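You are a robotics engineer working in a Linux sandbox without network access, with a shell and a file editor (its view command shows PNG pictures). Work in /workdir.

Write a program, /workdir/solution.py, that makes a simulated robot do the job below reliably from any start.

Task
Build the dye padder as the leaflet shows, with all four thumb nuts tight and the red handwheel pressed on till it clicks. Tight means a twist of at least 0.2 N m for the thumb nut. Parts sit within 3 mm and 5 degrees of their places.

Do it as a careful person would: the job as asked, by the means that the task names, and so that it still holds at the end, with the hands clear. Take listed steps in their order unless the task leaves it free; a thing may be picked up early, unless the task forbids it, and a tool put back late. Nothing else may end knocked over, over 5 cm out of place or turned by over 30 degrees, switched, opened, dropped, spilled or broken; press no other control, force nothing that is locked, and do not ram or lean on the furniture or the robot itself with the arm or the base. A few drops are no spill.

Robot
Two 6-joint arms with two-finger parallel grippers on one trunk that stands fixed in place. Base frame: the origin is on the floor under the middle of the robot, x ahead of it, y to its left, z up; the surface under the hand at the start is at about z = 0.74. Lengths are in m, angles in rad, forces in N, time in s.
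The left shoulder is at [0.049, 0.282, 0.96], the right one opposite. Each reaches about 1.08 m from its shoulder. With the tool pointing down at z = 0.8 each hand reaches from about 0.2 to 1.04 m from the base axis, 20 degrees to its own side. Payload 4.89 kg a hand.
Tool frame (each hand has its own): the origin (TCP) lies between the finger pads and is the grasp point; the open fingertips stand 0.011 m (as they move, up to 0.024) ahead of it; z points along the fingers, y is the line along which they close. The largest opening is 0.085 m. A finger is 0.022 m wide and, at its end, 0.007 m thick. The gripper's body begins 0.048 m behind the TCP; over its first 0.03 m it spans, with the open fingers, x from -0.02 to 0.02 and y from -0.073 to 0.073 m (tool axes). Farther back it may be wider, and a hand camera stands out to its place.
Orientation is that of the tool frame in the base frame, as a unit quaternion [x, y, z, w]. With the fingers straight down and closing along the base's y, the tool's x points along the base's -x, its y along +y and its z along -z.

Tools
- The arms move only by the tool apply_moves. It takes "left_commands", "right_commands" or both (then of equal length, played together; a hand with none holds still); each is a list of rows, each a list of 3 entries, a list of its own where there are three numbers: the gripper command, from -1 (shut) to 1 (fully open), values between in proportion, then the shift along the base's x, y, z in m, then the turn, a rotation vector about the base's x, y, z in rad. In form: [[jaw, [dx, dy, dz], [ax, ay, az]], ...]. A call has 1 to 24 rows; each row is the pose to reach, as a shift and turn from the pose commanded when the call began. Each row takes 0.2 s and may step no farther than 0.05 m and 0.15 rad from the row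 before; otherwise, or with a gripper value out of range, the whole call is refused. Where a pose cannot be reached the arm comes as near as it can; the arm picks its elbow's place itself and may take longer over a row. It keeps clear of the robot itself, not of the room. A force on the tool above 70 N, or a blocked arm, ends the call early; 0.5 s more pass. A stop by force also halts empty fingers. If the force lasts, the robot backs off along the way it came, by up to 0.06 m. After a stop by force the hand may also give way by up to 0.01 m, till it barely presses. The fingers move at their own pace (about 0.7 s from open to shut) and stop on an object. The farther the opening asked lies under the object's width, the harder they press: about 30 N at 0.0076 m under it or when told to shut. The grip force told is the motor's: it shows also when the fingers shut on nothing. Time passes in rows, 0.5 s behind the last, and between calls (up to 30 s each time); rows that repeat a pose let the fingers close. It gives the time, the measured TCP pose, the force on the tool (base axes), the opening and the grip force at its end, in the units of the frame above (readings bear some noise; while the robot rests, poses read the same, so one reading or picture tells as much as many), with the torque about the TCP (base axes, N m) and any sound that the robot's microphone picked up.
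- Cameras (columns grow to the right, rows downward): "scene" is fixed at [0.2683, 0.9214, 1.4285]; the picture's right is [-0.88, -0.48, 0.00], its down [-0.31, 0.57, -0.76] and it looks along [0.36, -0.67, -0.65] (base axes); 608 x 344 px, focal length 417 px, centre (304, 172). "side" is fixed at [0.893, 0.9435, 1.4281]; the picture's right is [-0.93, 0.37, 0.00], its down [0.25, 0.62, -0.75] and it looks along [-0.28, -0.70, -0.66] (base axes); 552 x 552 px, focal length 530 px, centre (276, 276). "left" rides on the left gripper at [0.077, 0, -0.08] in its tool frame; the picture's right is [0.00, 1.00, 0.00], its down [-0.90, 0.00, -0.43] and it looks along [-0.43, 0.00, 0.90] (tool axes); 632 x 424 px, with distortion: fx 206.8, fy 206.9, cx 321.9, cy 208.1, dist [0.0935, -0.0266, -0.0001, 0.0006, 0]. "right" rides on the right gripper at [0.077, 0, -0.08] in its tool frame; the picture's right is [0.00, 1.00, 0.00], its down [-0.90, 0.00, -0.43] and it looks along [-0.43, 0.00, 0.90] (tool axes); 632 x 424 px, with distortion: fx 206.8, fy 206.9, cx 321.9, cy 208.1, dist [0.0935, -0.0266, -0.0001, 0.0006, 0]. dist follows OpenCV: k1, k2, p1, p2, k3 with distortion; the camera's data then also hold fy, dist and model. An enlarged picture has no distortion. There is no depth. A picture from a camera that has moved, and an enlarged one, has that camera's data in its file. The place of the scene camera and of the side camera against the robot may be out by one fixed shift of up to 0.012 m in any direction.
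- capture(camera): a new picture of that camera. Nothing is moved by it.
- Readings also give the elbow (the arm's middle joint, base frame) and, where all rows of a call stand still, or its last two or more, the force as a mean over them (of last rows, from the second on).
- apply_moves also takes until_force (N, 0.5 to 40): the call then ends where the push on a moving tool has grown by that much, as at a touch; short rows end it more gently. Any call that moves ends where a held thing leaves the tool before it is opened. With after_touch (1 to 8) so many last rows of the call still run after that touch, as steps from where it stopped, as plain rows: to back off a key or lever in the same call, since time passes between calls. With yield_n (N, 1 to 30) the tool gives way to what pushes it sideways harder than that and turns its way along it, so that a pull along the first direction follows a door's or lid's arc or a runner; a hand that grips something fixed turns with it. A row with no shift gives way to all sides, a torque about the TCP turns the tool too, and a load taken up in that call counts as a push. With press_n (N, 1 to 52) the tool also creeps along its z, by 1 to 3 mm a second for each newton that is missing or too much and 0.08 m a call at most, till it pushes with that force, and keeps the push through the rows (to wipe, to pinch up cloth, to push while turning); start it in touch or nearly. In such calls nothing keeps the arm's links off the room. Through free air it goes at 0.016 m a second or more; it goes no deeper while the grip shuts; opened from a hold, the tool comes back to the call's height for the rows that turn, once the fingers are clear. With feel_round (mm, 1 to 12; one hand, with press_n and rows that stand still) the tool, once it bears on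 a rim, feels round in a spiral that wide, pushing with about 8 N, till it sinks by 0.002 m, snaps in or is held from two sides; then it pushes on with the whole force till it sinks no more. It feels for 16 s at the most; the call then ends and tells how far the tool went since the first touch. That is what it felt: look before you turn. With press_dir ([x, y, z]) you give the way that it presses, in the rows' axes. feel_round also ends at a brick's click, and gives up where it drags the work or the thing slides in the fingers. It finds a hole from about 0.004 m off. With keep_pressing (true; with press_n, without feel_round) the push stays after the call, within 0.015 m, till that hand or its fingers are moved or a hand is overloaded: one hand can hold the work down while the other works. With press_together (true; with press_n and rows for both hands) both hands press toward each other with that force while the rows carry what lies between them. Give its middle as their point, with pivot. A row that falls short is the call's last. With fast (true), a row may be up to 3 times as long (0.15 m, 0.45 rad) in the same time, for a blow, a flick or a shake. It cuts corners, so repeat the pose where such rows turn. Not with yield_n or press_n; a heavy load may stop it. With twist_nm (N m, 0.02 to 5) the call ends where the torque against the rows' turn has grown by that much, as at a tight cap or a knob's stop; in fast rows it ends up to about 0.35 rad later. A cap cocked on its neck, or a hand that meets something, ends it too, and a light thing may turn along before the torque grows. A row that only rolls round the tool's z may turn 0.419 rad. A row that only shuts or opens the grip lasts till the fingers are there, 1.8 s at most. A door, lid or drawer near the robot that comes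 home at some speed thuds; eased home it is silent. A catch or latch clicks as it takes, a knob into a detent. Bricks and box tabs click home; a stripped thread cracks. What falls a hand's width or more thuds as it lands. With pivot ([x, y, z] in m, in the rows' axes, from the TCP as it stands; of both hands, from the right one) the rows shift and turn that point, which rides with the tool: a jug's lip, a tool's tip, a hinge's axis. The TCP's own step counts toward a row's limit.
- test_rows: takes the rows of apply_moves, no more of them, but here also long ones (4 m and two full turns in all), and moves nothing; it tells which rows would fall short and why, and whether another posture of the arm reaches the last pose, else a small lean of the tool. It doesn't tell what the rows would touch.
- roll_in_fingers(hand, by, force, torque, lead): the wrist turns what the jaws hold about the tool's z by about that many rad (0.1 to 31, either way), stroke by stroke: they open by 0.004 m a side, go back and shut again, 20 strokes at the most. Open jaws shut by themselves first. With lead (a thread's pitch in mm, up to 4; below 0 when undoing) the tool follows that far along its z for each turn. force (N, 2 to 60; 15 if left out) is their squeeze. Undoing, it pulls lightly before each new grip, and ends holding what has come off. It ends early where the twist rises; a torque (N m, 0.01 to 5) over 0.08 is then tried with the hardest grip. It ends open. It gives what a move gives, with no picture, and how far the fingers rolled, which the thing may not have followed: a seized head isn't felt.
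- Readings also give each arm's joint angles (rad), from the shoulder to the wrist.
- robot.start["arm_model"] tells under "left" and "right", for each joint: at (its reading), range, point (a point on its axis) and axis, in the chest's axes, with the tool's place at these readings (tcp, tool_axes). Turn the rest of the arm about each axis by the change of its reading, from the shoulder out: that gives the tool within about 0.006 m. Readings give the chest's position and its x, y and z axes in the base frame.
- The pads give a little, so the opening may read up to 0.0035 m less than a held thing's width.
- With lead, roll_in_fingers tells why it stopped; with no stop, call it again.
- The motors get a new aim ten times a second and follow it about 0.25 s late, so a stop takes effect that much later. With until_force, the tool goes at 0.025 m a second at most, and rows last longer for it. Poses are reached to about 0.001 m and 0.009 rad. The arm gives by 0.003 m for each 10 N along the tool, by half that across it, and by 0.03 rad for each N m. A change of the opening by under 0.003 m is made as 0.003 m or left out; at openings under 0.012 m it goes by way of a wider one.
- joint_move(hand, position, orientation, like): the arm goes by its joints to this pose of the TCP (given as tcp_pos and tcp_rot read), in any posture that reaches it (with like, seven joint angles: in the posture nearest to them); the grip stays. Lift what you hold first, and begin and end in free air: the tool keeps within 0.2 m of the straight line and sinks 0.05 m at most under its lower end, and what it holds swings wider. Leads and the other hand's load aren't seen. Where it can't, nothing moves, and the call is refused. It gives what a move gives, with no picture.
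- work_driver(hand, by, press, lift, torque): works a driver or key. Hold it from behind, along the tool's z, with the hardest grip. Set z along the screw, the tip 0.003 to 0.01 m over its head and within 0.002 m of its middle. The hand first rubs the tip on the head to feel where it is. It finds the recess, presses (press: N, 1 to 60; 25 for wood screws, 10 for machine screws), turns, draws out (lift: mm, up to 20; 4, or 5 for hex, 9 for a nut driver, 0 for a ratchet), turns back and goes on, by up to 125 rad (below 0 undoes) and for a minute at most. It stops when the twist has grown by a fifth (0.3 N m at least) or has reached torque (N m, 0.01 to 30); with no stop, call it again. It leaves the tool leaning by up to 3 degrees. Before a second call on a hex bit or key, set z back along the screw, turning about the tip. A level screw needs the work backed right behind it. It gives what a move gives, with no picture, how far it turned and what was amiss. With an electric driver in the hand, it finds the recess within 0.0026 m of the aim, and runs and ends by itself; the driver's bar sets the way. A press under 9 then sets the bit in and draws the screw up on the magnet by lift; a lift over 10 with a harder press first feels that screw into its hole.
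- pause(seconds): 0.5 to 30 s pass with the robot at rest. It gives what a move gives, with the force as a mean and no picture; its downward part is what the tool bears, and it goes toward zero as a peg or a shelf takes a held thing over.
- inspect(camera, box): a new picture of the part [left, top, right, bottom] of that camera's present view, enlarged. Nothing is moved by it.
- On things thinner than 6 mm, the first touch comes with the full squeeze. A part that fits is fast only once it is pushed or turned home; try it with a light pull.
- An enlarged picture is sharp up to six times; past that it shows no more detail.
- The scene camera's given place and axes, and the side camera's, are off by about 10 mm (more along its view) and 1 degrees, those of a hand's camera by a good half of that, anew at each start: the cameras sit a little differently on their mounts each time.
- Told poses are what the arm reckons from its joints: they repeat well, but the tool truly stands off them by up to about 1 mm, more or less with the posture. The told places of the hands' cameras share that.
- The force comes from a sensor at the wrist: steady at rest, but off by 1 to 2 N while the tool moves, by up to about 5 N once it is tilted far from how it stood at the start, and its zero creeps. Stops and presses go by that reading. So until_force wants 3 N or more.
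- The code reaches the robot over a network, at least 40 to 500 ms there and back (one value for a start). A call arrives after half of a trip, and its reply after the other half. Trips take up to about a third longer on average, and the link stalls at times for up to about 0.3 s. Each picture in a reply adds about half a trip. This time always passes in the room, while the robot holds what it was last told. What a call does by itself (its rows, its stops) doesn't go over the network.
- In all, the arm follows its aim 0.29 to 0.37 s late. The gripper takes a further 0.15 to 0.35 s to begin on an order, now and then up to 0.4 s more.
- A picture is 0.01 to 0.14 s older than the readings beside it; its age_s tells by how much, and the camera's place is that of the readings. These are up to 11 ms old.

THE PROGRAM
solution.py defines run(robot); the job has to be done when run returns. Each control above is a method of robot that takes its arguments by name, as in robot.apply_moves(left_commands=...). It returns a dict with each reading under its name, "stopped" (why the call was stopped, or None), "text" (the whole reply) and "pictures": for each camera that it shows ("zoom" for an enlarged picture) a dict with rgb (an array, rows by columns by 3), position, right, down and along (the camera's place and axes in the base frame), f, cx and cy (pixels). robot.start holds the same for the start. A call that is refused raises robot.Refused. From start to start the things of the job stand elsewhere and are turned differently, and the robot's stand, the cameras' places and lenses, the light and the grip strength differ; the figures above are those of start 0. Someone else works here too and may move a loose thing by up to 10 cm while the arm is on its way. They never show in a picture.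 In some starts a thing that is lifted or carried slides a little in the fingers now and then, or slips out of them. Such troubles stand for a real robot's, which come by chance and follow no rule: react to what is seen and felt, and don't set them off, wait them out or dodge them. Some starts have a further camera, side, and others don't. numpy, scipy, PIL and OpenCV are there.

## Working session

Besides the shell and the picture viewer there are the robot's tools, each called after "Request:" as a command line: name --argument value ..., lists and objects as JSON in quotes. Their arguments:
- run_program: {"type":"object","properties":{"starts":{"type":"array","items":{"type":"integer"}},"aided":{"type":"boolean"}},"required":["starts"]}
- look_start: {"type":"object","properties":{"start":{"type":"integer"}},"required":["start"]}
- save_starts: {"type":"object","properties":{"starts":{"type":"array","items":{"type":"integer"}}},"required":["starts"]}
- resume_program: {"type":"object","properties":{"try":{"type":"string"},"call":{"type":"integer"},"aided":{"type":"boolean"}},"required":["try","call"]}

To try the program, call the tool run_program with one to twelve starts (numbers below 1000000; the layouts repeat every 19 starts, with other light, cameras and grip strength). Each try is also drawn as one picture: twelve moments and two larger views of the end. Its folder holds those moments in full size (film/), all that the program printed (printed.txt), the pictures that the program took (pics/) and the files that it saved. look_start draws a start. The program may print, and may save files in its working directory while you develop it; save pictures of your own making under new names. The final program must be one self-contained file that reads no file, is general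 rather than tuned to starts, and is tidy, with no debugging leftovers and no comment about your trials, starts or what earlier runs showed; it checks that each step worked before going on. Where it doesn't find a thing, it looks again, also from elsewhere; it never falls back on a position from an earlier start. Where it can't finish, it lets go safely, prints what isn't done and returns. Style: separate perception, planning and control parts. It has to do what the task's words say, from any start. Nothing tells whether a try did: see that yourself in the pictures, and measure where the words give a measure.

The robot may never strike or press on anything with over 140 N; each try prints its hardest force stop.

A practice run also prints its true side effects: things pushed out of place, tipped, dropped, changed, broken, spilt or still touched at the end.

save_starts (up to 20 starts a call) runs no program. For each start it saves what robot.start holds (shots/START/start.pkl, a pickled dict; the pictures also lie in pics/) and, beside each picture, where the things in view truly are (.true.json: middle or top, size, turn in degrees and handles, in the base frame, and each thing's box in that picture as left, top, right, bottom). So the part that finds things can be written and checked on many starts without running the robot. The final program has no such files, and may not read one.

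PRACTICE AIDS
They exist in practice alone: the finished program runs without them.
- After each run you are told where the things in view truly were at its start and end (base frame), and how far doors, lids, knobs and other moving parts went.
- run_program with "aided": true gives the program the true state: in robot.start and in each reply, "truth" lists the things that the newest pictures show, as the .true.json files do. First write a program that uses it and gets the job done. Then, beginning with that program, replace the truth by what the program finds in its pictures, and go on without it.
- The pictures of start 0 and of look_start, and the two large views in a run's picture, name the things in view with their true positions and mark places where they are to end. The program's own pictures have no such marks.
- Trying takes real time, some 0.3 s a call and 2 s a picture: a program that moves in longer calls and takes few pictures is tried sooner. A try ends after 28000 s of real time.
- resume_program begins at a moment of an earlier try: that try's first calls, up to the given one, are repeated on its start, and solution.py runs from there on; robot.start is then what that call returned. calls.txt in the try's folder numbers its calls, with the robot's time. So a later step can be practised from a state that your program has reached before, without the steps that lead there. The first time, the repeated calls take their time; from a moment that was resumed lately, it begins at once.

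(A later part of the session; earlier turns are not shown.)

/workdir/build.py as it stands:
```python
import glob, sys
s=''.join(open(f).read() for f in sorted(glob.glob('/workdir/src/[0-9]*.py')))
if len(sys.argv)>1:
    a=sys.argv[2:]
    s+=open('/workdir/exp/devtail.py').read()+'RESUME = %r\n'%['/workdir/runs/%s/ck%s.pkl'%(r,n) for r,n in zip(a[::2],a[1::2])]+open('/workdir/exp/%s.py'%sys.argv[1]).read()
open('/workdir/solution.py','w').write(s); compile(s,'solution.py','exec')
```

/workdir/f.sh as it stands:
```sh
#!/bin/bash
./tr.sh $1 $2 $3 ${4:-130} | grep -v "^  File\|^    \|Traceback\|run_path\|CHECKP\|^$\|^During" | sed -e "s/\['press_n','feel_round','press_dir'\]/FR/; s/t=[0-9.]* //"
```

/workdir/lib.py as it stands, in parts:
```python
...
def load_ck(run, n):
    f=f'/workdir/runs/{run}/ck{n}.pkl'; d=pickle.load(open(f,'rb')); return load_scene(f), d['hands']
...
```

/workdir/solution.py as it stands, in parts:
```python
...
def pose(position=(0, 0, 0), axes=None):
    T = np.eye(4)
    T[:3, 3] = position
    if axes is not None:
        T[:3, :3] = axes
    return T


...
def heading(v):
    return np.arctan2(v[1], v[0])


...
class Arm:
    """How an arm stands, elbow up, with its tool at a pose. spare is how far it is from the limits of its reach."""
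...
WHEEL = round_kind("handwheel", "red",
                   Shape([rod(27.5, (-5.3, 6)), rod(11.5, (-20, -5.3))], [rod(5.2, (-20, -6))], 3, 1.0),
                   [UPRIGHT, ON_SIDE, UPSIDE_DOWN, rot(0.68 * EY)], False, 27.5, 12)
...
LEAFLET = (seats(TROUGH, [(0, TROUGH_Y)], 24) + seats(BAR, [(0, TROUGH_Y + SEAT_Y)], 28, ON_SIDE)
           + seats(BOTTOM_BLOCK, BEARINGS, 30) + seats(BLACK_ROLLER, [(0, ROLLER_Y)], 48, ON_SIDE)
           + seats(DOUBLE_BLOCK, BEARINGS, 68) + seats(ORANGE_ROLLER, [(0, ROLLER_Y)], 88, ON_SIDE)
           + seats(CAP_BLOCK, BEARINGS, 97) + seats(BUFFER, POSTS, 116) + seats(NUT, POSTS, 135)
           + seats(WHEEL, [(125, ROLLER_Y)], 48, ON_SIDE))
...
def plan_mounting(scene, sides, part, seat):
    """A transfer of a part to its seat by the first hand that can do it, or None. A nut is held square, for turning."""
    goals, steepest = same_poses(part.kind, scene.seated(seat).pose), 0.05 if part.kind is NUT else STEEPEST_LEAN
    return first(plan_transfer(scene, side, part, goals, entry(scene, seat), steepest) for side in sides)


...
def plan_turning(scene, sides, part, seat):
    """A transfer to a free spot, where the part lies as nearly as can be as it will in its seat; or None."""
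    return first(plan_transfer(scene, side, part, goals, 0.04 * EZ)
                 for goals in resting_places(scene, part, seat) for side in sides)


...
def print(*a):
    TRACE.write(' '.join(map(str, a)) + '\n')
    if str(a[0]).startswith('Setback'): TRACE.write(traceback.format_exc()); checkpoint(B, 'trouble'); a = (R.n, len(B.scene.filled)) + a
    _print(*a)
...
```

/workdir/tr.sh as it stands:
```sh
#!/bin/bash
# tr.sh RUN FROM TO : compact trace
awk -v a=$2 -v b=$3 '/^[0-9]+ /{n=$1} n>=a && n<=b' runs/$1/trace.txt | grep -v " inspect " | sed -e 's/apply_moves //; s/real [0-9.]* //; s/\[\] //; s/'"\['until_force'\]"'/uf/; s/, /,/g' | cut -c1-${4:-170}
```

```bash
cd /workdir && python - <<'EOF'
from lib import *
for run,c in (('026_start299',1039),('026_start295',938)):
    sc,_=load_ck(run,c); w=[p for p in sc.loose if p.kind is WHEEL][0]; seat=LEAFLET[18]; s=run+' '+str(sc.base.position)+' %.0f '%np.degrees(heading(sc.base.pose[:3,0]))+str(w.position)+str(w.pose[:3,2])
    for k in range(3):
        ts=[plan_mounting(sc,(side,),w,seat) for side in (1,-1)]
        s+=' '.join('-' if not t else 'cost %.2f spare %.0f'%(t.cost,1000*Arm(t.side,t.goal@t.grasp.tool).spare) for t in ts)
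        if any(ts): break
        t=plan_turning(sc,(1,-1),w,seat)
        if not t: s+=' NO TURN'; break
        w.pose=t.goal; s+=' >turned> '
    print(s)
EOF
./f.sh 026_start299 1040 1097 120 | grep -v "^  " | awk 'NR%3==0' | head -30; python build.py m2; wc -l solution.py
```

```text
026_start299 [0.46 0.22 0.74] 167 [ 0.54 -0.12  0.77][-0.02  0.    1.  ]- - >turned> cost 1.26 spare 71 cost 1.96 spare 38
026_start295 [0.49 0.22 0.74] 150 [0.44 0.   0.77][ 1. -0. -0.]cost 1.12 spare 36 cost 0.65 spare 46
1044 right 4 F[0.1,0.5,0.3] M[-0.13,0.02,-0.02] w0.0851 g0.1 p[0.6249,-0.1706,0.8386]  
1048 right 14 uf F[1.0,-0.4,0.6] M[0.0,0.12,0.09] w0.0633 g0.0 p[0.5383,-0.1235,0.7748]  
1051 right 6 F[1.6,-0.4,-0.7] M[0.04,0.09,0.1] w0.0547 g30.6 p[0.5382,-0.1236,0.8151]  
1056 right 9 uf F[-2.1,0.8,1.0] M[-0.1,-0.33,0.18] w0.0547 g30.9 p[0.3605,0.0046,0.7844]  
1059 right 4 F[-1.7,0.9,0.7] M[-0.15,-0.2,0.14] w0.0633 g0.0 p[0.3603,0.0045,0.8161]  
1063 right 4 F[-0.1,-0.2,1.2] M[-0.03,-0.01,-0.01] w0.0851 g0.0 p[0.3507,-0.001,0.8432]  
1068 right 4 F[0.0,0.0,0.6] M[-0.05,-0.01,-0.01] w0.0633 g0.0 p[0.3495,-0.0049,0.8213]  
1071 right 2 F[-0.5,0.0,3.7] M[-0.06,-0.05,0.0] w0.0543 g31.1 p[0.349,-0.0053,0.7813]  
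1074 right 11 F[1.3,1.1,0.9] M[-0.3,0.05,0.16] w0.054 g30.4 p[0.3113,0.2228,0.7951]  
1080 right 8 uf F[1.4,0.8,0.8] M[-0.27,0.05,0.16] w0.054 g30.4 p[0.3311,0.2179,0.7949]  
1085 right 1 F[-2.7,0.6,1.1] M[-0.27,0.07,0.18] w0.054 g30.4 p[0.3432,0.2151,0.7941]  
1088 right 1 F[-13.9,2.3,1.9] M[-0.29,0.14,0.24] w0.054 g29.3 p[0.3436,0.215,0.7941]  
SLIDE True
1093 right 1 F[2.1,1.2,1.7] M[-0.35,0.11,0.25] w0.0847 g0.1 p[0.3288,0.2189,0.7935]  
SEATED 18 handwheel 0.75 seen 0.23 [ 0.3  0.3 -0.7] 0.9 mm 0.3 deg
2135 solution.py
```

Request:
run_program --starts '[380,381,383,390,391,393,396,397,394,386,389,382]' --aided true

```text
start 380: the program ran to its end; ended at 2345 s after 886 calls; force stops 0; side effects: none; picture: runs/027_start380/film.png
truly, at the start (base frame, m): padder base middle [0.585, 0.236, 0.81], turned 58.0 degrees; dye trough middle [0.829, 0.609, 0.759], turned 177.0 degrees; dip bar middle [0.746, 0.461, 0.754], turned 90.0 degrees; bottom bearing block middle [0.791, 0.095, 0.75], turned -91.0 degrees; bottom bearing block middle [0.666, -0.198, 0.766], turned -144.0 degrees; double bearing block middle [0.755, -0.04, 0.768], turned -113.0 degrees; double bearing block middle [0.768, -0.089, 0.768], turned -90.0 degrees; cap bearing block middle [0.768, -0.139, 0.757], turned -90.0 degrees; cap bearing block middle [0.768, -0.189, 0.757], turned -90.0 degrees; black roller middle [0.639, 0.539, 0.77], turned -180.0 degrees; orange roller middle [0.572, 0.55, 0.77], turned 180.0 degrees; spring buffer middle [0.723, 0.061, 0.758], turned 73.0 degrees; spring buffer middle [0.558, 0.06, 0.758], turned 127.0 degrees; spring buffer middle [0.627, 0.049, 0.758], turned -85.0 degrees; spring buffer middle [0.78, 0.009, 0.758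], turned -158.0 degrees; thumb nut middle [0.552, -0.036, 0.755], turned 73.0 degrees
truly, at the end (base frame, m): padder base middle [0.437, 0.183, 0.81], turned 48.0 degrees; dye trough middle [0.442, 0.178, 0.764], turned 48.0 degrees; dip bar middle [0.464, 0.158, 0.768], turned 138.0 degrees; bottom bearing block middle [0.481, 0.257, 0.77], turned -133.0 degrees; bottom bearing block middle [0.366, 0.131, 0.77], turned 48.0 degrees; double bearing block middle [0.367, 0.132, 0.808], turned 48.0 degrees; double bearing block middle [0.481, 0.257, 0.808], turned 47.0 degrees; cap bearing block middle [0.481, 0.257, 0.837], turned -132.0 degrees; cap bearing block middle [0.366, 0.132, 0.837], turned -133.0 degrees; black roller middle [0.43, 0.201, 0.788], turned -42.0 degrees; orange roller middle [0.424, 0.195, 0.828], turned 138.0 degrees; spring buffer middle [0.346, 0.15, 0.856], turned 103.0 degrees; spring buffer middle [0.461, 0.276, 0.856], turned 144.0 degrees; spring buffer middle [0.502, 0.239, 0.856], turned -91.0 degrees; spring buffer middle [0.387, 0.112, 0.856], turned -135.0 degrees; thumb nut middle [0.502, 0.238, 0.873], turned 86.0 degrees
561 13 STRAIGHTENED
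NUT 14 0.05/-99/25.9 0.06/-99/25.9 0.12/-99/25.9 0.10/-99/25.9 0.08/-99/25.9 0.07/-99/25.5 -0.02/-99/25.5 -0.02/-99/25.5 0.00/-99/25.5 -0.01/-99/25.2 0.05/-99/25.2 0.04/-99/25.2 0.13/-99/24.8 0.11/-99/25.2 0.10/-99/25.2
NUT 17 0.11/-99/25.2 0.11/-99/25.2 0.15/-99/25.2 0.21/-99/25.5 0.19/-99/25.5 0.17/-99/25.5 0.25/-99/25.5 0.15/-99/25.5 0.19/-99/25.5 0.18/-99/25.9 0.20/-99/25.9 0.13/-99/25.9 0.09/-99/25.5 0.04/-99/25.5 0.08/-99/25.5
filled 19 calls 886 robot 2345 real 6112

start 381: the program ran to its end; ended at 2416 s after 1006 calls; force stops 0; side effects: none; picture: runs/027_start381/film.png
truly, at the start (base frame, m): padder base middle [0.626, 0.236, 0.81], turned -91.0 degrees; dye trough middle [0.76, 0.654, 0.759], turned -135.0 degrees; dip bar middle [0.703, 0.441, 0.754], turned 96.0 degrees; bottom bearing block middle [0.496, 0.064, 0.758], turned 125.0 degrees; bottom bearing block middle [0.721, -0.005, 0.766], turned -87.0 degrees; double bearing block middle [0.724, -0.055, 0.768], turned -87.0 degrees; double bearing block middle [0.726, -0.105, 0.768], turned -87.0 degrees; cap bearing block middle [0.621, -0.188, 0.758], turned -11.0 degrees; cap bearing block middle [0.731, -0.205, 0.757], turned -87.0 degrees; black roller middle [0.588, 0.508, 0.77], turned -174.0 degrees; orange roller middle [0.521, 0.511, 0.77], turned -174.0 degrees; spring buffer middle [0.485, -0.136, 0.749], turned -88.0 degrees; spring buffer middle [0.575, -0.106, 0.758], turned 42.0 degrees; spring buffer middle [0.631, 0.045, 0.758], turned -39.0 degrees; spring buffer middle [0.529, -0.067, 0.758], turned -105.0 degrees; thumb nut middle [0.633, -0.004, 0.755], turned 117.0 degrees
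truly, at the end (base frame, m): padder base middle [0.444, 0.221, 0.81], turned -167.0 degrees; dye trough middle [0.443, 0.227, 0.764], turned -167.0 degrees; dip bar middle [0.436, 0.256, 0.768], turned 103.0 degrees; bottom bearing block middle [0.53, 0.222, 0.77], turned 12.0 degrees; bottom bearing block middle [0.365, 0.185, 0.77], turned -168.0 degrees; double bearing block middle [0.531, 0.222, 0.808], turned -167.0 degrees; double bearing block middle [0.365, 0.185, 0.808], turned 12.0 degrees; cap bearing block middle [0.365, 0.186, 0.837], turned 12.0 degrees; cap bearing block middle [0.53, 0.222, 0.837], turned -168.0 degrees; black roller middle [0.439, 0.201, 0.788], turned 103.0 degrees; orange roller middle [0.447, 0.204, 0.828], turned 102.0 degrees; spring buffer middle [0.371, 0.158, 0.856], turned 51.0 degrees; spring buffer middle [0.536, 0.195, 0.856], turned 47.0 degrees; spring buffer middle [0.358, 0.213, 0.856], turned -29.0 degrees; spring buffer middle [0.524, 0.249, 0.856], turned -80.0 degrees; thumb nut middle [0.524, 0.249, 0.873], turned 108.0 degrees
468 10 STRAIGHTENED
529 12 STRAIGHTENED
784 18 Setback: there is no clear way for the arm.
NUT 14 0.06/0/25.7 0.18/0/25.7 0.10/1/25.9 0.10/1/25.9 0.12/1/25.9 0.13/1/25.9 0.07/1/25.9 0.09/1/25.7 0.11/1/25.7 0.06/1/25.7 0.01/1/25.7 0.08/1/25.1 0.10/1/25.1 0.17/2/24.8 0.15/2/25.1
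NUT 17 0.01/-99/25.1 0.19/-99/25.7 0.22/-99/25.7 0.22/-99/25.7 0.17/-99/25.7 0.17/-99/25.7 0.17/-99/25.9 0.07/-99/25.9 0.11/-99/25.9 0.06/-99/25.9 0.12/-99/25.9 0.11/-99/25.7 0.08/-99/25.7 0.05/-99/25.7 0.01/-99/25.7
filled 19 calls 1006 robot 2416 real 6262

start 383: the program ran to its end; ended at 2641 s after 1303 calls; force stops 0; side effects: none; picture: runs/027_start383/film.png
truly, at the start (base frame, m): padder base middle [0.607, 0.27, 0.81], turned -21.0 degrees; dye trough middle [0.789, 0.646, 0.76], turned 87.0 degrees; dip bar middle [0.761, 0.458, 0.754], turned 89.0 degrees; bottom bearing block middle [0.757, 0.068, 0.766], turned -86.0 degrees; bottom bearing block middle [0.791, 0.0, 0.766], turned -18.0 degrees; double bearing block middle [0.621, -0.132, 0.768], turned -11.0 degrees; double bearing block middle [0.556, -0.075, 0.768], turned -168.0 degrees; cap bearing block middle [0.748, -0.104, 0.757], turned 164.0 degrees; cap bearing block middle [0.784, -0.224, 0.75], turned -88.0 degrees; black roller middle [0.654, 0.538, 0.77], turned 179.0 degrees; orange roller middle [0.587, 0.549, 0.77], turned 179.0 degrees; spring buffer middle [0.542, 0.055, 0.758], turned -176.0 degrees; spring buffer middle [0.679, 0.07, 0.758], turned 39.0 degrees; spring buffer middle [0.621, -0.058, 0.758], turned -41.0 degrees; spring buffer middle [0.804, -0.07, 0.758], turned -14.0 degrees; thumb nut middle [0.617, 0.082, 0.75], turned 172.0 degrees
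truly, at the end (base frame, m): padder base middle [0.453, 0.17, 0.81], turned 34.0 degrees; dye trough middle [0.457, 0.165, 0.764], turned 34.0 degrees; dip bar middle [0.472, 0.139, 0.768], turned 124.0 degrees; bottom bearing block middle [0.514, 0.232, 0.77], turned 34.0 degrees; bottom bearing block middle [0.373, 0.137, 0.77], turned 34.0 degrees; double bearing block middle [0.372, 0.137, 0.808], turned 34.0 degrees; double bearing block middle [0.514, 0.232, 0.808], turned -147.0 degrees; cap bearing block middle [0.373, 0.137, 0.837], turned -147.0 degrees; cap bearing block middle [0.514, 0.232, 0.837], turned 34.0 degrees; black roller middle [0.451, 0.189, 0.788], turned -56.0 degrees; orange roller middle [0.443, 0.184, 0.828], turned 124.0 degrees; spring buffer middle [0.498, 0.255, 0.856], turned -170.0 degrees; spring buffer middle [0.529, 0.208, 0.856], turned 64.0 degrees; spring buffer middle [0.388, 0.114, 0.856], turned -39.0 degrees; spring buffer middle [0.357, 0.161, 0.856], turned 33.0 degrees; thumb nut middle [0.529, 0.209, 0.873], turned -60.0 degrees
208 2 Setback: the bottom block slipped out of the fingers.
346 3 Setback: the bottom block slipped out of the fingers.
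602 8 Setback: the fingers met something on their way to the cap block.
696 8 Setback: the cap block slipped out of the fingers.
NUT 14 0.16/-99/25.7 0.16/-99/25.7 0.22/-99/25.7 0.19/-99/25.7 0.14/-99/25.7 0.17/-99/25.7 0.11/-99/25.7 0.13/-99/25.7 0.09/-99/25.7 0.14/-99/25.7 0.05/-99/25.7 0.03/-99/25.7 0.01/-99/25.7 -0.09/-99/25.1 0.10/-99/25.1
NUT 17 -0.05/-99/25.7 0.11/-99/25.7 0.02/-99/25.7 0.07/-99/25.7 0.04/-99/25.7 -0.03/-99/25.1 0.05/-99/25.1 0.06/-99/25.1 0.15/-99/24.8 0.15/-99/25.1 0.22/-99/25.1 0.30/-99/25.1 0.21/-99/25.7 0.21/-99/25.7 0.15/-99/25.7
filled 19 calls 1303 robot 2640 real 6456

start 390: the program ran to its end; ended at 2394 s after 865 calls; force stops 0; side effects: none; picture: runs/027_start390/film.png
truly, at the start (base frame, m): padder base middle [0.628, 0.253, 0.81], turned 85.0 degrees; dye trough middle [0.872, 0.663, 0.76], turned 126.0 degrees; dip bar middle [0.8, 0.459, 0.754], turned 88.0 degrees; bottom bearing block middle [0.819, 0.099, 0.75], turned -127.0 degrees; bottom bearing block middle [0.801, -0.017, 0.766], turned 125.0 degrees; double bearing block middle [0.775, -0.221, 0.767], turned 21.0 degrees; double bearing block middle [0.818, -0.095, 0.768], turned -90.0 degrees; cap bearing block middle [0.868, -0.154, 0.756], turned -93.0 degrees; cap bearing block middle [0.855, -0.219, 0.755], turned 133.0 degrees; black roller middle [0.696, 0.542, 0.77], turned 178.0 degrees; orange roller middle [0.629, 0.555, 0.77], turned 178.0 degrees; spring buffer middle [0.675, -0.006, 0.758], turned -92.0 degrees; spring buffer middle [0.584, 0.089, 0.749], turned 36.0 degrees; spring buffer middle [0.709, 0.005, 0.758], turned 8.0 degrees; spring buffer middle [0.867, -0.01, 0.758], turned 65.0 degrees; thumb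 nut middle [0.589, 0.013, 0.748], turned -14.0 degrees
truly, at the end (base frame, m): padder base middle [0.493, 0.22, 0.81], turned 151.0 degrees; dye trough middle [0.496, 0.226, 0.764], turned 151.0 degrees; dip bar middle [0.51, 0.252, 0.768], turned 61.0 degrees; bottom bearing block middle [0.41, 0.246, 0.77], turned -28.0 degrees; bottom bearing block middle [0.559, 0.164, 0.77], turned 151.0 degrees; double bearing block middle [0.559, 0.164, 0.808], turned 151.0 degrees; double bearing block middle [0.41, 0.246, 0.808], turned -29.0 degrees; cap bearing block middle [0.41, 0.246, 0.837], turned -29.0 degrees; cap bearing block middle [0.559, 0.164, 0.837], turned 151.0 degrees; black roller middle [0.477, 0.209, 0.788], turned 61.0 degrees; orange roller middle [0.485, 0.204, 0.828], turned 61.0 degrees; spring buffer middle [0.423, 0.27, 0.856], turned -89.0 degrees; spring buffer middle [0.396, 0.221, 0.856], turned 178.0 degrees; spring buffer middle [0.545, 0.139, 0.856], turned 40.0 degrees; spring buffer middle [0.572, 0.188, 0.856], turned 94.0 degrees; thumb nut middle [0.396, 0.221, 0.873], turned 45.0 degrees
NUT 14 -0.07/-99/25.3 0.07/-99/25.3 0.13/-99/25.3 0.13/-99/25.3 0.11/-99/25.3 0.09/-99/25.3 0.15/-99/25.3 0.10/-99/25.3 0.16/-99/25.3 0.14/-99/25.5 0.21/-99/25.5 0.12/-99/25.5 0.16/-99/25.5 0.18/-99/25.5 0.14/-99/25.5
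NUT 17 0.10/0/26.0 0.14/0/26.0 0.11/0/26.0 0.10/0/26.0 0.10/0/25.5 0.05/0/25.5 0.05/0/25.5 -0.06/0/25.5 -0.06/0/25.3 0.04/0/25.3 0.04/0/25.3 0.19/0/24.8 0.19/0/25.3 0.18/1/25.3 0.13/1/25.3
filled 19 calls 865 robot 2394 real 6274

start 391: the program ran to its end; ended at 2833 s after 1099 calls; force stops 0; side effects: none; picture: runs/027_start391/film.png
truly, at the start (base frame, m): padder base middle [0.699, 0.279, 0.81], turned -108.0 degrees; dye trough middle [0.86, 0.665, 0.76], turned 1.0 degrees; dip bar middle [0.836, 0.504, 0.754], turned 86.0 degrees; bottom bearing block middle [0.812, 0.11, 0.766], turned -128.0 degrees; bottom bearing block middle [0.727, -0.029, 0.766], turned 176.0 degrees; double bearing block middle [0.789, -0.089, 0.768], turned -178.0 degrees; double bearing block middle [0.883, -0.04, 0.768], turned -98.0 degrees; cap bearing block middle [0.868, -0.095, 0.757], turned -90.0 degrees; cap bearing block middle [0.868, -0.145, 0.757], turned -90.0 degrees; black roller middle [0.734, 0.59, 0.77], turned 176.0 degrees; orange roller middle [0.668, 0.604, 0.77], turned 176.0 degrees; spring buffer middle [0.639, -0.067, 0.75], turned 7.0 degrees; spring buffer middle [0.634, 0.111, 0.749], turned 91.0 degrees; spring buffer middle [0.89, 0.049, 0.758], turned 15.0 degrees; spring buffer middle [0.689, -0.02, 0.758], turned -136.0 degrees; thumb nut middle [0.641, 0.034, 0.75], turned -80.0 degrees
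truly, at the end (base frame, m): padder base middle [0.518, 0.201, 0.81], turned 160.0 degrees; dye trough middle [0.52, 0.207, 0.764], turned 160.0 degrees; dip bar middle [0.532, 0.235, 0.768], turned 70.0 degrees; bottom bearing block middle [0.592, 0.155, 0.77], turned -20.0 degrees; bottom bearing block middle [0.432, 0.214, 0.77], turned 160.0 degrees; double bearing block middle [0.432, 0.214, 0.808], turned 160.0 degrees; double bearing block middle [0.592, 0.155, 0.808], turned -20.0 degrees; cap bearing block middle [0.432, 0.214, 0.837], turned 160.0 degrees; cap bearing block middle [0.592, 0.155, 0.837], turned 160.0 degrees; black roller middle [0.504, 0.187, 0.788], turned 70.0 degrees; orange roller middle [0.512, 0.184, 0.828], turned 70.0 degrees; spring buffer middle [0.423, 0.187, 0.856], turned -10.0 degrees; spring buffer middle [0.602, 0.182, 0.856], turned -145.0 degrees; spring buffer middle [0.582, 0.129, 0.856], turned 6.0 degrees; spring buffer middle [0.442, 0.24, 0.856], turned -71.0 degrees; thumb nut middle [0.601, 0.181, 0.873], turned -64.0 degrees
136 0 Setback: the base is no longer where it was seen.
335 3 Setback: the bottom block slipped out of the fingers.
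NUT 14 -0.02/0/25.2 0.08/0/25.2 0.11/1/24.9 0.28/1/25.2 0.28/2/25.2 0.21/2/25.2 0.25/3/25.2 0.29/4/25.5 0.18/4/25.5 0.26/5/25.5 0.34/5/25.5 0.16/6/25.5
NUT 17 -0.08/-99/26.1 0.09/-99/25.5 0.09/-99/25.5 0.20/-99/25.5 0.06/-99/25.5 0.06/-99/25.5 0.01/-99/25.2 0.01/-99/25.2 0.15/-99/25.2 0.19/-99/24.9 0.21/-99/25.2 0.36/-99/25.2 0.32/-99/25.2 0.31/-99/25.2 0.19/-99/25.5
filled 19 calls 1099 robot 2833 real 6418

start 393: the program ran to its end; ended at 2633 s after 1163 calls; force stops 0; side effects: none; picture: runs/027_start393/film.png
truly, at the start (base frame, m): padder base middle [0.567, 0.307, 0.81], turned -32.0 degrees; dye trough middle [0.736, 0.671, 0.76], turned -64.0 degrees; dip bar middle [0.702, 0.504, 0.754], turned 92.0 degrees; bottom bearing block middle [0.716, 0.106, 0.766], turned -89.0 degrees; bottom bearing block middle [0.717, 0.056, 0.766], turned -89.0 degrees; double bearing block middle [0.718, 0.006, 0.768], turned -89.0 degrees; double bearing block middle [0.719, -0.044, 0.768], turned -89.0 degrees; cap bearing block middle [0.718, -0.109, 0.757], turned -69.0 degrees; cap bearing block middle [0.69, -0.182, 0.75], turned -4.0 degrees; black roller middle [0.592, 0.58, 0.77], turned -178.0 degrees; orange roller middle [0.525, 0.589, 0.77], turned -178.0 degrees; spring buffer middle [0.557, 0.064, 0.758], turned 148.0 degrees; spring buffer middle [0.576, -0.005, 0.758], turned -64.0 degrees; spring buffer middle [0.479, 0.072, 0.749], turned 94.0 degrees; spring buffer middle [0.531, -0.011, 0.758], turned 18.0 degrees; thumb nut middle [0.64, 0.08, 0.755], turned -133.0 degrees
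truly, at the end (base frame, m): padder base middle [0.43, 0.172, 0.81], turned 43.0 degrees; dye trough middle [0.435, 0.168, 0.764], turned 43.0 degrees; dip bar middle [0.454, 0.145, 0.768], turned 133.0 degrees; bottom bearing block middle [0.481, 0.243, 0.77], turned -137.0 degrees; bottom bearing block middle [0.357, 0.127, 0.77], turned -137.0 degrees; double bearing block middle [0.48, 0.242, 0.808], turned -137.0 degrees; double bearing block middle [0.356, 0.126, 0.808], turned -137.0 degrees; cap bearing block middle [0.48, 0.242, 0.837], turned 43.0 degrees; cap bearing block middle [0.356, 0.126, 0.837], turned -137.0 degrees; black roller middle [0.425, 0.191, 0.788], turned -47.0 degrees; orange roller middle [0.418, 0.184, 0.828], turned 133.0 degrees; spring buffer middle [0.337, 0.147, 0.856], turned 163.0 degrees; spring buffer middle [0.461, 0.263, 0.856], turned -50.0 degrees; spring buffer middle [0.375, 0.106, 0.856], turned -11.0 degrees; spring buffer middle [0.5, 0.222, 0.856], turned 22.0 degrees; thumb nut middle [0.499, 0.222, 0.873], turned -137.0 degrees
169 0 Setback: the trough slipped out of the fingers.
685 11 STRAIGHTENED
770 14 Setback: the thumb nut slipped out of the fingers.
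NUT 14 -0.04/-99/26.1 0.22/-99/26.1 0.18/-99/26.1 0.08/-99/26.1 0.13/-99/25.7 0.12/-99/25.7 0.12/-99/25.7 -0.07/-99/25.7 0.00/-99/25.1 -0.06/-99/25.1 0.14/-99/25.1 0.16/-99/25.1 0.11/-99/25.1 0.18/-99/25.1 0.17/-99/25.1
NUT 17 0.19/-99/25.1 0.23/-99/25.1 0.22/-99/25.7 0.16/-99/25.7 0.27/-99/25.7 0.27/-99/25.7 0.21/-99/25.7 0.29/-99/25.7 0.18/-99/25.7 0.20/-99/26.1 0.27/-99/26.1 0.17/-99/26.1 0.09/-99/25.7 0.15/-99/25.7 0.10/-99/25.7
filled 19 calls 1163 robot 2633 real 6509

start 396: the program ran to its end; ended at 2225 s after 1001 calls; force stops 0; side effects: none; picture: runs/027_start396/film.png
truly, at the start (base frame, m): padder base middle [0.532, 0.144, 0.81], turned 132.0 degrees; dye trough middle [0.746, 0.561, 0.76], turned 87.0 degrees; dip bar middle [0.7, 0.343, 0.754], turned 90.0 degrees; bottom bearing block middle [0.607, -0.16, 0.766], turned -84.0 degrees; bottom bearing block middle [0.726, -0.095, 0.766], turned -95.0 degrees; double bearing block middle [0.722, -0.144, 0.768], turned -95.0 degrees; double bearing block middle [0.717, -0.194, 0.768], turned -95.0 degrees; cap bearing block middle [0.713, -0.244, 0.757], turned -95.0 degrees; cap bearing block middle [0.725, -0.314, 0.756], turned 46.0 degrees; black roller middle [0.593, 0.422, 0.77], turned 180.0 degrees; orange roller middle [0.526, 0.433, 0.77], turned 180.0 degrees; spring buffer middle [0.572, -0.266, 0.758], turned 125.0 degrees; spring buffer middle [0.502, -0.19, 0.758], turned 143.0 degrees; spring buffer middle [0.578, -0.075, 0.758], turned -119.0 degrees; spring buffer middle [0.77, -0.046, 0.758], turned 171.0 degrees; thumb nut middle [0.647, -0.054, 0.755], turned 103.0 degrees
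truly, at the end (base frame, m): padder base middle [0.532, 0.144, 0.81], turned 132.0 degrees; dye trough middle [0.538, 0.149, 0.764], turned 132.0 degrees; dip bar middle [0.559, 0.17, 0.768], turned 42.0 degrees; bottom bearing block middle [0.577, 0.07, 0.77], turned -48.0 degrees; bottom bearing block middle [0.463, 0.196, 0.77], turned -48.0 degrees; double bearing block middle [0.463, 0.196, 0.808], turned -48.0 degrees; double bearing block middle [0.576, 0.07, 0.808], turned -48.0 degrees; cap bearing block middle [0.576, 0.07, 0.837], turned 132.0 degrees; cap bearing block middle [0.462, 0.196, 0.837], turned 132.0 degrees; black roller middle [0.513, 0.14, 0.788], turned 42.0 degrees; orange roller middle [0.52, 0.132, 0.828], turned 42.0 degrees; spring buffer middle [0.597, 0.088, 0.856], turned 163.0 degrees; spring buffer middle [0.556, 0.051, 0.856], turned 170.0 degrees; spring buffer middle [0.483, 0.214, 0.856], turned -92.0 degrees; spring buffer middle [0.442, 0.177, 0.856], turned -138.0 degrees; thumb nut middle [0.441, 0.177, 0.873], turned 92.0 degrees
775 18 Setback: there is no clear way for the arm.
NUT 14 0.05/-99/25.6 0.24/-99/25.6 0.24/-99/25.6 0.25/-99/25.6 0.19/-99/25.6 0.20/-99/25.6 0.22/-99/26.0 0.18/-99/26.0 0.17/-99/26.0 0.14/-99/26.0 0.18/-99/26.0 0.13/-99/25.6 0.09/-99/25.6 0.06/-99/25.6 0.03/-99/25.6
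NUT 17 0.08/0/25.6 0.28/1/25.6 0.21/1/25.6 0.21/2/25.6 0.23/2/25.6 0.22/2/25.6 0.20/3/26.0 0.18/3/26.0 0.12/3/26.0 0.24/3/26.0 0.16/4/26.0 0.16/4/25.6 0.15/4/25.6 0.04/4/25.6 0.03/4/25.6
filled 19 calls 1001 robot 2225 real 5681

start 397: the program ran to its end; ended at 2286 s after 887 calls; force stops 0; side effects: none; picture: runs/027_start397/film.png
truly, at the start (base frame, m): padder base middle [0.642, 0.169, 0.81], turned -94.0 degrees; dye trough middle [0.89, 0.59, 0.76], turned -143.0 degrees; dip bar middle [0.859, 0.356, 0.754], turned 92.0 degrees; bottom bearing block middle [0.9, -0.037, 0.766], turned 121.0 degrees; bottom bearing block middle [0.868, -0.095, 0.766], turned -90.0 degrees; double bearing block middle [0.868, -0.145, 0.768], turned -90.0 degrees; double bearing block middle [0.712, -0.05, 0.768], turned -29.0 degrees; cap bearing block middle [0.868, -0.245, 0.757], turned -90.0 degrees; cap bearing block middle [0.845, -0.302, 0.757], turned 131.0 degrees; black roller middle [0.749, 0.431, 0.77], turned -178.0 degrees; orange roller middle [0.681, 0.439, 0.77], turned -178.0 degrees; spring buffer middle [0.766, -0.047, 0.758], turned -81.0 degrees; spring buffer middle [0.792, -0.142, 0.758], turned 71.0 degrees; spring buffer middle [0.649, -0.155, 0.758], turned -34.0 degrees; spring buffer middle [0.625, -0.286, 0.749], turned -94.0 degrees; thumb nut middle [0.821, -0.02, 0.75], turned -30.0 degrees
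truly, at the end (base frame, m): padder base middle [0.554, 0.088, 0.81], turned -131.0 degrees; dye trough middle [0.55, 0.093, 0.764], turned -131.0 degrees; dip bar middle [0.526, 0.112, 0.768], turned 139.0 degrees; bottom bearing block middle [0.623, 0.141, 0.77], turned 49.0 degrees; bottom bearing block middle [0.512, 0.012, 0.77], turned -131.0 degrees; double bearing block middle [0.623, 0.141, 0.808], turned -131.0 degrees; double bearing block middle [0.512, 0.012, 0.808], turned -131.0 degrees; cap bearing block middle [0.512, 0.012, 0.837], turned -131.0 degrees; cap bearing block middle [0.623, 0.141, 0.837], turned -131.0 degrees; black roller middle [0.561, 0.069, 0.788], turned 139.0 degrees; orange roller middle [0.567, 0.077, 0.828], turned 139.0 degrees; spring buffer middle [0.491, 0.03, 0.856], turned -140.0 degrees; spring buffer middle [0.533, -0.006, 0.856], turned 77.0 degrees; spring buffer middle [0.644, 0.122, 0.856], turned -12.0 degrees; spring buffer middle [0.601, 0.159, 0.856], turned -97.0 degrees; thumb nut middle [0.534, -0.006, 0.873], turned -7.0 degrees
NUT 14 0.08/-99/25.2 0.20/-99/25.5 0.26/-99/25.5 0.24/-99/25.5 0.17/-99/25.5 0.17/-99/25.5 0.18/-99/25.5 0.15/-99/26.0 0.13/-99/26.0 0.10/-99/26.0 0.10/-99/26.0 0.09/-99/25.5 0.08/-99/25.5 -0.02/-99/25.5 0.00/-99/25.5
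NUT 17 -0.01/0/26.0 0.13/1/26.0 0.13/1/26.0 0.13/1/26.0 0.13/2/26.0 0.09/2/25.5 0.11/2/25.5 0.09/2/25.5 -0.03/2/25.5 0.05/2/25.2 0.07/2/25.2 0.12/2/24.7 0.13/2/25.2 0.13/3/25.2 0.14/4/25.2
filled 19 calls 887 robot 2286 real 6099

start 394: the program ran to its end; ended at 3094 s after 1340 calls; force stops 0; side effects: bandana was pushed out of place; picture: runs/027_start394/film.png
truly, at the start (base frame, m): padder base middle [0.615, 0.289, 0.81], turned 64.0 degrees; dye trough middle [0.733, 0.733, 0.759], turned 105.0 degrees; dip bar middle [0.692, 0.494, 0.754], turned 86.0 degrees; bottom bearing block middle [0.718, 0.105, 0.766], turned -90.0 degrees; bottom bearing block middle [0.718, 0.055, 0.766], turned -90.0 degrees; double bearing block middle [0.718, 0.005, 0.768], turned -90.0 degrees; double bearing block middle [0.718, -0.045, 0.768], turned -90.0 degrees; cap bearing block middle [0.49, 0.105, 0.756], turned 79.0 degrees; cap bearing block middle [0.72, -0.182, 0.75], turned -85.0 degrees; black roller middle [0.59, 0.581, 0.77], turned 176.0 degrees; orange roller middle [0.524, 0.596, 0.77], turned 176.0 degrees; spring buffer middle [0.579, 0.069, 0.758], turned -135.0 degrees; spring buffer middle [0.655, -0.181, 0.749], turned 4.0 degrees; spring buffer middle [0.758, -0.111, 0.758], turned 143.0 degrees; spring buffer middle [0.639, -0.043, 0.758], turned 177.0 degrees; thumb nut middle [0.598, -0.001, 0.755], turned -61.0 degrees
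truly, at the end (base frame, m): padder base middle [0.397, 0.078, 0.81], turned 75.0 degrees; dye trough middle [0.403, 0.077, 0.764], turned 75.0 degrees; dip bar middle [0.433, 0.069, 0.768], turned -15.0 degrees; bottom bearing block middle [0.402, 0.165, 0.77], turned -105.0 degrees; bottom bearing block middle [0.358, 0.001, 0.77], turned -105.0 degrees; double bearing block middle [0.402, 0.165, 0.808], turned -105.0 degrees; double bearing block middle [0.358, 0.001, 0.808], turned -105.0 degrees; cap bearing block middle [0.403, 0.165, 0.837], turned -106.0 degrees; cap bearing block middle [0.357, 0.001, 0.837], turned 75.0 degrees; black roller middle [0.383, 0.091, 0.788], turned -15.0 degrees; orange roller middle [0.38, 0.083, 0.828], turned -15.0 degrees; spring buffer middle [0.384, -0.006, 0.856], turned -84.0 degrees; spring buffer middle [0.375, 0.172, 0.856], turned 113.0 degrees; spring buffer middle [0.331, 0.008, 0.856], turned -141.0 degrees; spring buffer middle [0.429, 0.158, 0.856], turned -137.0 degrees; thumb nut middle [0.385, -0.006, 0.873], turned -25.0 degrees
176 0 Setback: the base is no longer where it was seen.
722 13 Setback: no spring buffer is to be had.
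808 13 Setback: no spring buffer is to be had.
894 13 Setback: no spring buffer is to be had.
NUT 14 0.03/0/26.0 0.11/0/26.0 0.08/0/25.6 0.08/0/25.6 0.02/0/25.6 0.02/0/25.6 0.00/0/25.2 0.12/0/25.2 0.18/0/24.8 0.13/1/25.2 0.14/1/25.2 0.23/2/25.2 0.18/2/25.6 0.15/3/25.6 0.25/4/25.6
NUT 17 -0.02/-99/25.2 0.07/-99/25.2 0.18/-99/24.8 0.17/-99/25.2 0.15/-99/25.2 0.23/-99/25.2 0.22/-99/25.6 0.27/-99/25.6 0.21/-99/25.6 0.17/-99/25.6 0.17/-99/25.6 0.20/-99/25.6 0.18/-99/26.0 0.17/-99/26.0 0.19/-99/26.0
filled 19 calls 1340 robot 3094 real 7184

start 386: the program ran to its end; ended at 2336 s after 899 calls; force stops 0; side effects: none; picture: runs/027_start386/film.png
truly, at the start (base frame, m): padder base middle [0.711, 0.261, 0.81], turned -18.0 degrees; dye trough middle [0.817, 0.618, 0.759], turned -99.0 degrees; dip bar middle [0.747, 0.456, 0.754], turned 92.0 degrees; bottom bearing block middle [0.768, 0.055, 0.766], turned -90.0 degrees; bottom bearing block middle [0.768, 0.005, 0.766], turned -90.0 degrees; double bearing block middle [0.768, -0.045, 0.768], turned -90.0 degrees; double bearing block middle [0.768, -0.095, 0.768], turned -90.0 degrees; cap bearing block middle [0.768, -0.145, 0.757], turned -90.0 degrees; cap bearing block middle [0.768, -0.195, 0.757], turned -90.0 degrees; black roller middle [0.636, 0.53, 0.77], turned -178.0 degrees; orange roller middle [0.569, 0.538, 0.77], turned -178.0 degrees; spring buffer middle [0.633, 0.091, 0.749], turned -4.0 degrees; spring buffer middle [0.694, 0.089, 0.749], turned -178.0 degrees; spring buffer middle [0.613, 0.028, 0.758], turned 92.0 degrees; spring buffer middle [0.551, -0.077, 0.758], turned -134.0 degrees; thumb nut middle [0.572, -0.01, 0.755], turned -35.0 degrees
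truly, at the end (base frame, m): padder base middle [0.451, 0.172, 0.81], turned 15.0 degrees; dye trough middle [0.452, 0.165, 0.764], turned 15.0 degrees; dip bar middle [0.459, 0.136, 0.768], turned 105.0 degrees; bottom bearing block middle [0.528, 0.21, 0.77], turned -166.0 degrees; bottom bearing block middle [0.364, 0.167, 0.77], turned -165.0 degrees; double bearing block middle [0.364, 0.167, 0.808], turned 14.0 degrees; double bearing block middle [0.528, 0.21, 0.808], turned 14.0 degrees; cap bearing block middle [0.528, 0.211, 0.837], turned -166.0 degrees; cap bearing block middle [0.364, 0.167, 0.837], turned -165.0 degrees; black roller middle [0.455, 0.191, 0.788], turned -75.0 degrees; orange roller middle [0.446, 0.188, 0.828], turned 105.0 degrees; spring buffer middle [0.371, 0.14, 0.856], turned -46.0 degrees; spring buffer middle [0.536, 0.183, 0.856], turned 32.0 degrees; spring buffer middle [0.522, 0.237, 0.856], turned 93.0 degrees; spring buffer middle [0.357, 0.194, 0.856], turned -106.0 degrees; thumb nut middle [0.536, 0.183, 0.873], turned -54.0 degrees
NUT 14 0.10/-99/25.5 0.23/-99/25.5 0.17/-99/25.5 0.15/-99/25.5 0.12/-99/25.8 0.14/-99/25.8 0.04/-99/25.5 0.10/-99/25.5 0.05/-99/25.5 -0.01/-99/25.5 0.01/-99/25.5 0.00/-99/25.1 0.06/-99/25.1 0.16/-99/25.1 0.15/-99/25.1
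NUT 17 -0.09/-99/25.1 0.07/-99/25.1 0.11/-99/24.7 0.18/-99/25.1 0.20/-99/25.1 0.21/-99/25.1 0.21/-99/25.5 0.20/-99/25.5 0.19/-99/25.5 0.20/-99/25.5 0.16/-99/25.5 0.16/-99/25.5 0.05/-99/25.8 0.14/-99/25.8 0.11/-99/25.5
filled 19 calls 899 robot 2336 real 5916

start 389: the program ran to its end; ended at 2010 s after 866 calls; force stops 0; side effects: none; picture: runs/027_start389/film.png
truly, at the start (base frame, m): padder base middle [0.749, 0.172, 0.81], turned 152.0 degrees; dye trough middle [0.808, 0.56, 0.76], turned 11.0 degrees; dip bar middle [0.804, 0.381, 0.754], turned 93.0 degrees; bottom bearing block middle [0.835, 0.002, 0.766], turned -93.0 degrees; bottom bearing block middle [0.832, -0.048, 0.766], turned -93.0 degrees; double bearing block middle [0.829, -0.097, 0.768], turned -93.0 degrees; double bearing block middle [0.826, -0.147, 0.768], turned -93.0 degrees; cap bearing block middle [0.682, -0.037, 0.757], turned -164.0 degrees; cap bearing block middle [0.82, -0.247, 0.757], turned -93.0 degrees; black roller middle [0.693, 0.455, 0.77], turned -177.0 degrees; orange roller middle [0.625, 0.462, 0.77], turned -177.0 degrees; spring buffer middle [0.598, -0.066, 0.749], turned -99.0 degrees; spring buffer middle [0.686, -0.132, 0.758], turned -178.0 degrees; spring buffer middle [0.625, -0.032, 0.758], turned 4.0 degrees; spring buffer middle [0.625, -0.124, 0.758], turned 97.0 degrees; thumb nut middle [0.66, -0.17, 0.755], turned -172.0 degrees
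truly, at the end (base frame, m): padder base middle [0.534, 0.164, 0.81], turned 147.0 degrees; dye trough middle [0.538, 0.17, 0.764], turned 147.0 degrees; dip bar middle [0.554, 0.196, 0.768], turned 57.0 degrees; bottom bearing block middle [0.596, 0.104, 0.77], turned -33.0 degrees; bottom bearing block middle [0.454, 0.196, 0.77], turned -33.0 degrees; double bearing block middle [0.453, 0.196, 0.808], turned -33.0 degrees; double bearing block middle [0.596, 0.104, 0.808], turned -33.0 degrees; cap bearing block middle [0.453, 0.195, 0.837], turned 147.0 degrees; cap bearing block middle [0.596, 0.103, 0.837], turned 147.0 degrees; black roller middle [0.517, 0.155, 0.788], turned 57.0 degrees; orange roller middle [0.524, 0.15, 0.828], turned 57.0 degrees; spring buffer middle [0.611, 0.128, 0.856], turned 168.0 degrees; spring buffer middle [0.468, 0.219, 0.856], turned -165.0 degrees; spring buffer middle [0.438, 0.172, 0.856], turned 29.0 degrees; spring buffer middle [0.581, 0.08, 0.856], turned 103.0 degrees; thumb nut middle [0.581, 0.08, 0.873], turned -140.0 degrees
529 12 STRAIGHTENED
NUT 14 -0.01/-99/25.3 0.22/-99/25.3 0.24/-99/25.3 0.26/-99/25.3 0.28/-99/25.3 0.34/-99/25.5 0.24/-99/25.5 0.20/-99/25.5 0.24/-99/25.5 0.26/-99/25.5 0.24/-99/25.5 0.27/-99/26.0 0.27/-99/26.0 0.20/-99/26.0 0.16/-99/26.0
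NUT 17 0.19/-99/25.3 0.24/-99/25.5 0.21/-99/25.5 0.23/-99/25.5 0.22/-99/25.5 0.25/-99/25.5 0.22/-99/25.5 0.27/-99/25.5 0.23/-99/26.0 0.24/-99/26.0 0.04/-99/26.0 0.13/-99/26.0 0.07/-99/25.5 0.11/-99/25.5 0.18/-99/25.5
filled 19 calls 866 robot 2010 real 5043

start 382: the program ran to its end; ended at 2420 s after 1158 calls; force stops 0; side effects: none; picture: runs/027_start382/film.png
truly, at the start (base frame, m): padder base middle [0.586, 0.287, 0.81], turned 127.0 degrees; dye trough middle [0.778, 0.677, 0.76], turned -179.0 degrees; dip bar middle [0.746, 0.511, 0.754], turned 90.0 degrees; bottom bearing block middle [0.768, 0.105, 0.766], turned -90.0 degrees; bottom bearing block middle [0.768, 0.055, 0.766], turned -90.0 degrees; double bearing block middle [0.768, 0.005, 0.768], turned -90.0 degrees; double bearing block middle [0.768, -0.045, 0.768], turned -90.0 degrees; cap bearing block middle [0.768, -0.095, 0.757], turned -90.0 degrees; cap bearing block middle [0.689, -0.184, 0.75], turned -86.0 degrees; black roller middle [0.639, 0.589, 0.77], turned -180.0 degrees; orange roller middle [0.572, 0.6, 0.77], turned -180.0 degrees; spring buffer middle [0.65, -0.067, 0.758], turned -144.0 degrees; spring buffer middle [0.602, 0.078, 0.758], turned -117.0 degrees; spring buffer middle [0.534, -0.001, 0.749], turned 91.0 degrees; spring buffer middle [0.704, -0.051, 0.758], turned -173.0 degrees; thumb nut middle [0.668, 0.085, 0.755], turned -90.0 degrees
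truly, at the end (base frame, m): padder base middle [0.421, 0.202, 0.81], turned -148.0 degrees; dye trough middle [0.418, 0.208, 0.764], turned -148.0 degrees; dip bar middle [0.403, 0.234, 0.768], turned 122.0 degrees; bottom bearing block middle [0.359, 0.142, 0.77], turned -148.0 degrees; bottom bearing block middle [0.503, 0.233, 0.77], turned -148.0 degrees; double bearing block middle [0.359, 0.142, 0.808], turned 32.0 degrees; double bearing block middle [0.503, 0.233, 0.808], turned 32.0 degrees; cap bearing block middle [0.359, 0.142, 0.837], turned -149.0 degrees; cap bearing block middle [0.503, 0.233, 0.837], turned 32.0 degrees; black roller middle [0.423, 0.183, 0.788], turned 122.0 degrees; orange roller middle [0.43, 0.186, 0.828], turned 122.0 degrees; spring buffer middle [0.488, 0.256, 0.856], turned -110.0 degrees; spring buffer middle [0.517, 0.209, 0.856], turned -155.0 degrees; spring buffer middle [0.374, 0.119, 0.856], turned 34.0 degrees; spring buffer middle [0.344, 0.165, 0.856], turned -150.0 degrees; thumb nut middle [0.374, 0.118, 0.873], turned -98.0 degrees
555 10 STRAIGHTENED
587 11 STRAIGHTENED
709 15 Setback: the thumb nut slipped out of the fingers.
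815 15 Setback: the thumb nut slipped out of the fingers.
NUT 14 -0.01/-99/25.6 0.16/-99/25.9 0.17/-99/25.9 0.15/-99/25.9 0.16/-99/25.9 0.01/-99/25.9 0.08/-99/25.9 0.05/-99/25.6 -0.04/-99/25.6 0.06/-99/25.6 0.03/-99/25.2 0.08/-99/25.2 0.10/-99/25.2 0.15/-99/25.2 0.19/-99/25.2
NUT 17 -0.01/0/25.6 -0.05/0/25.6 0.00/0/25.2 -0.01/0/25.2 0.10/0/25.2 0.01/0/25.2 0.19/0/25.2 0.23/1/25.2 0.18/1/25.6 0.19/2/25.6 0.18/2/25.6 0.22/3/25.6 0.22/3/25.6 0.17/3/25.6 0.14/3/25.9
filled 19 calls 1158 robot 2420 real 6350
```

```bash
cd /workdir; for s in 380 381 383 390 391 393 396 397 394 386 389 382; do echo "== $s"; grep -h "roll_in\|NUTSTOP" runs/027_start$s/trace.txt | sed -e "s/.*roll_in_fingers.*\]  *{/{/; s/the twist at the wrist rose to the torque asked for/ASKED/g; s/'stopped': //; s/'fingers rolled'/r/; s/'strokes'/s/" | grep -v "^{r: 15.708" | tr '\n' ' ' | sed 's/NUTSTOP//g; s/ ASKED {/ {/g'; echo; done
```

```text
== 380
{'ASKED', r: 3.997, s: 4}   None {'ASKED', r: 1.344, s: 4}   None {r: 6.964, s: 8}  {'ASKED', r: 2.426, s: 5}   None {'ASKED', r: 0.489, s: 2}   None {'ASKED', r: 3.56, s: 4}   (87.0, 0.873) {'ASKED', r: 2.478, s: 4}   (86.0, 0.873) {r: 7.487, s: 8}  {'ASKED', r: 0.017, s: 2}   None {'ASKED', r: 3.805, s: 6}   None ASKED 
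== 381
{'ASKED', r: 3.927, s: 4}   (113.0, 0.873) {'ASKED', r: 4.451, s: 5}   (110.0, 0.873) {'ASKED', r: 3.944, s: 4}   None {'ASKED', r: 6.754, s: 6}   None {'ASKED', r: 3.927, s: 4}   None {'ASKED', r: 0.942, s: 2}   None {'ASKED', r: 3.944, s: 5}   None {'ASKED', r: 8.936, s: 5}   None ASKED 
== 383
{'ASKED', r: 3.944, s: 4}   None {'ASKED', r: 4.608, s: 7}   None {'ASKED', r: 3.944, s: 4}   None {'ASKED', r: 1.292, s: 4}   None {'ASKED', r: 3.508, s: 4}   (-60.0, 0.873) {'ASKED', s: 2}   (-60.0, 0.873) {'ASKED', r: 3.944, s: 4}   None {'ASKED', s: 2}   None ASKED 
== 390
{'ASKED', r: 3.997, s: 4}   None {'ASKED', r: 4.451, s: 7}   None {'ASKED', r: 3.997, s: 4}   None {'ASKED', r: 4.276, s: 7}   None {'ASKED', r: 3.543, s: 4}   None {'ASKED', r: 3.526, s: 5}   None {'ASKED', r: 5.009, s: 6}   (52.0, 0.873) {'ASKED', r: 1.972, s: 6}   (46.0, 0.873) ASKED 
== 391
{'ASKED', r: 3.927, s: 4}   (-58.0, 0.873) {'ASKED', s: 2}   (-59.0, 0.873) {'ASKED', r: 3.944, s: 4}   None {'ASKED', s: 2}   None {'ASKED', r: 3.927, s: 4}   None {'ASKED', s: 2}   None {'ASKED', r: 3.491, s: 4}   None {'ASKED', s: 2}   None ASKED 
== 393
{'ASKED', r: 3.927, s: 4}   None {'ASKED', s: 2}   None {'ASKED', r: 3.927, s: 4}   None {'ASKED', s: 2}   None {'ASKED', r: 3.91, s: 4}   (-137.0, 0.873) {'ASKED', s: 2}   (-137.0, 0.873) {'ASKED', r: 3.927, s: 4}   None {'ASKED', s: 2}   None ASKED 
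== 396
{'ASKED', r: 3.927, s: 4}   None {'ASKED', s: 2}   None {'ASKED', r: 3.927, s: 4}   None {'ASKED', s: 2}   None {'ASKED', r: 3.927, s: 4}   None {'ASKED', s: 2}   None {'ASKED', r: 3.927, s: 4}   (96.0, 0.873) {'ASKED', s: 2}   (96.0, 0.873) ASKED 
== 397
{'ASKED', r: 3.997, s: 5}   None {'ASKED', r: 4.695, s: 4}   None {'ASKED', r: 3.56, s: 4}   None {'ASKED', r: 0.471, s: 2}   None {'ASKED', r: 3.56, s: 4}   None {'ASKED', r: 3.63, s: 6}   None {'ASKED', r: 3.997, s: 5}   (-10.0, 0.873) {'ASKED', r: 5.515, s: 6}   (-4.0, 0.873) ASKED 
== 394
{'ASKED', r: 3.944, s: 4}   (-21.0, 0.873) {'ASKED', s: 2}   (-21.0, 0.873) {'ASKED', r: 3.944, s: 4}   None {'ASKED', s: 2}   None {'ASKED', r: 3.508, s: 4}   None {'ASKED', r: 2.478, s: 5}   None {'ASKED', r: 3.944, s: 4}   None {'ASKED', s: 2}   None ASKED 
== 386
{'ASKED', r: 3.962, s: 4}   None {'ASKED', r: 3.595, s: 4}   None {'ASKED', r: 3.526, s: 4}   None {'ASKED', r: 3.334, s: 5}   None {'ASKED', r: 3.962, s: 4}   (-52.0, 0.873) {'ASKED', r: 3.595, s: 4}   (-54.0, 0.873) {'ASKED', r: 3.962, s: 4}   None {'ASKED', r: 5.672, s: 4}   None ASKED 
== 389
{'ASKED', r: 3.979, s: 4}   None {'ASKED', s: 2}   None {'ASKED', r: 4.067, s: 4}   (-133.0, 0.873) {'ASKED', s: 2}   (-141.0, 0.873) {'ASKED', r: 3.979, s: 4}   None {'ASKED', s: 2}   None {'ASKED', r: 3.979, s: 4}   None {'ASKED', s: 2}   None ASKED 
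== 382
{'ASKED', r: 4.014, s: 4}   None {'ASKED', r: 5.253, s: 6}   None {'ASKED', r: 4.485, s: 5}   None {'ASKED', r: 3.997, s: 5}   None {'ASKED', r: 3.578, s: 4}   None {'ASKED', r: 0.489, s: 2}   None {'ASKED', r: 5.044, s: 6}   (-95.0, 0.873) {'ASKED', r: 0.017, s: 2}   (-95.0, 0.873) ASKED 
```

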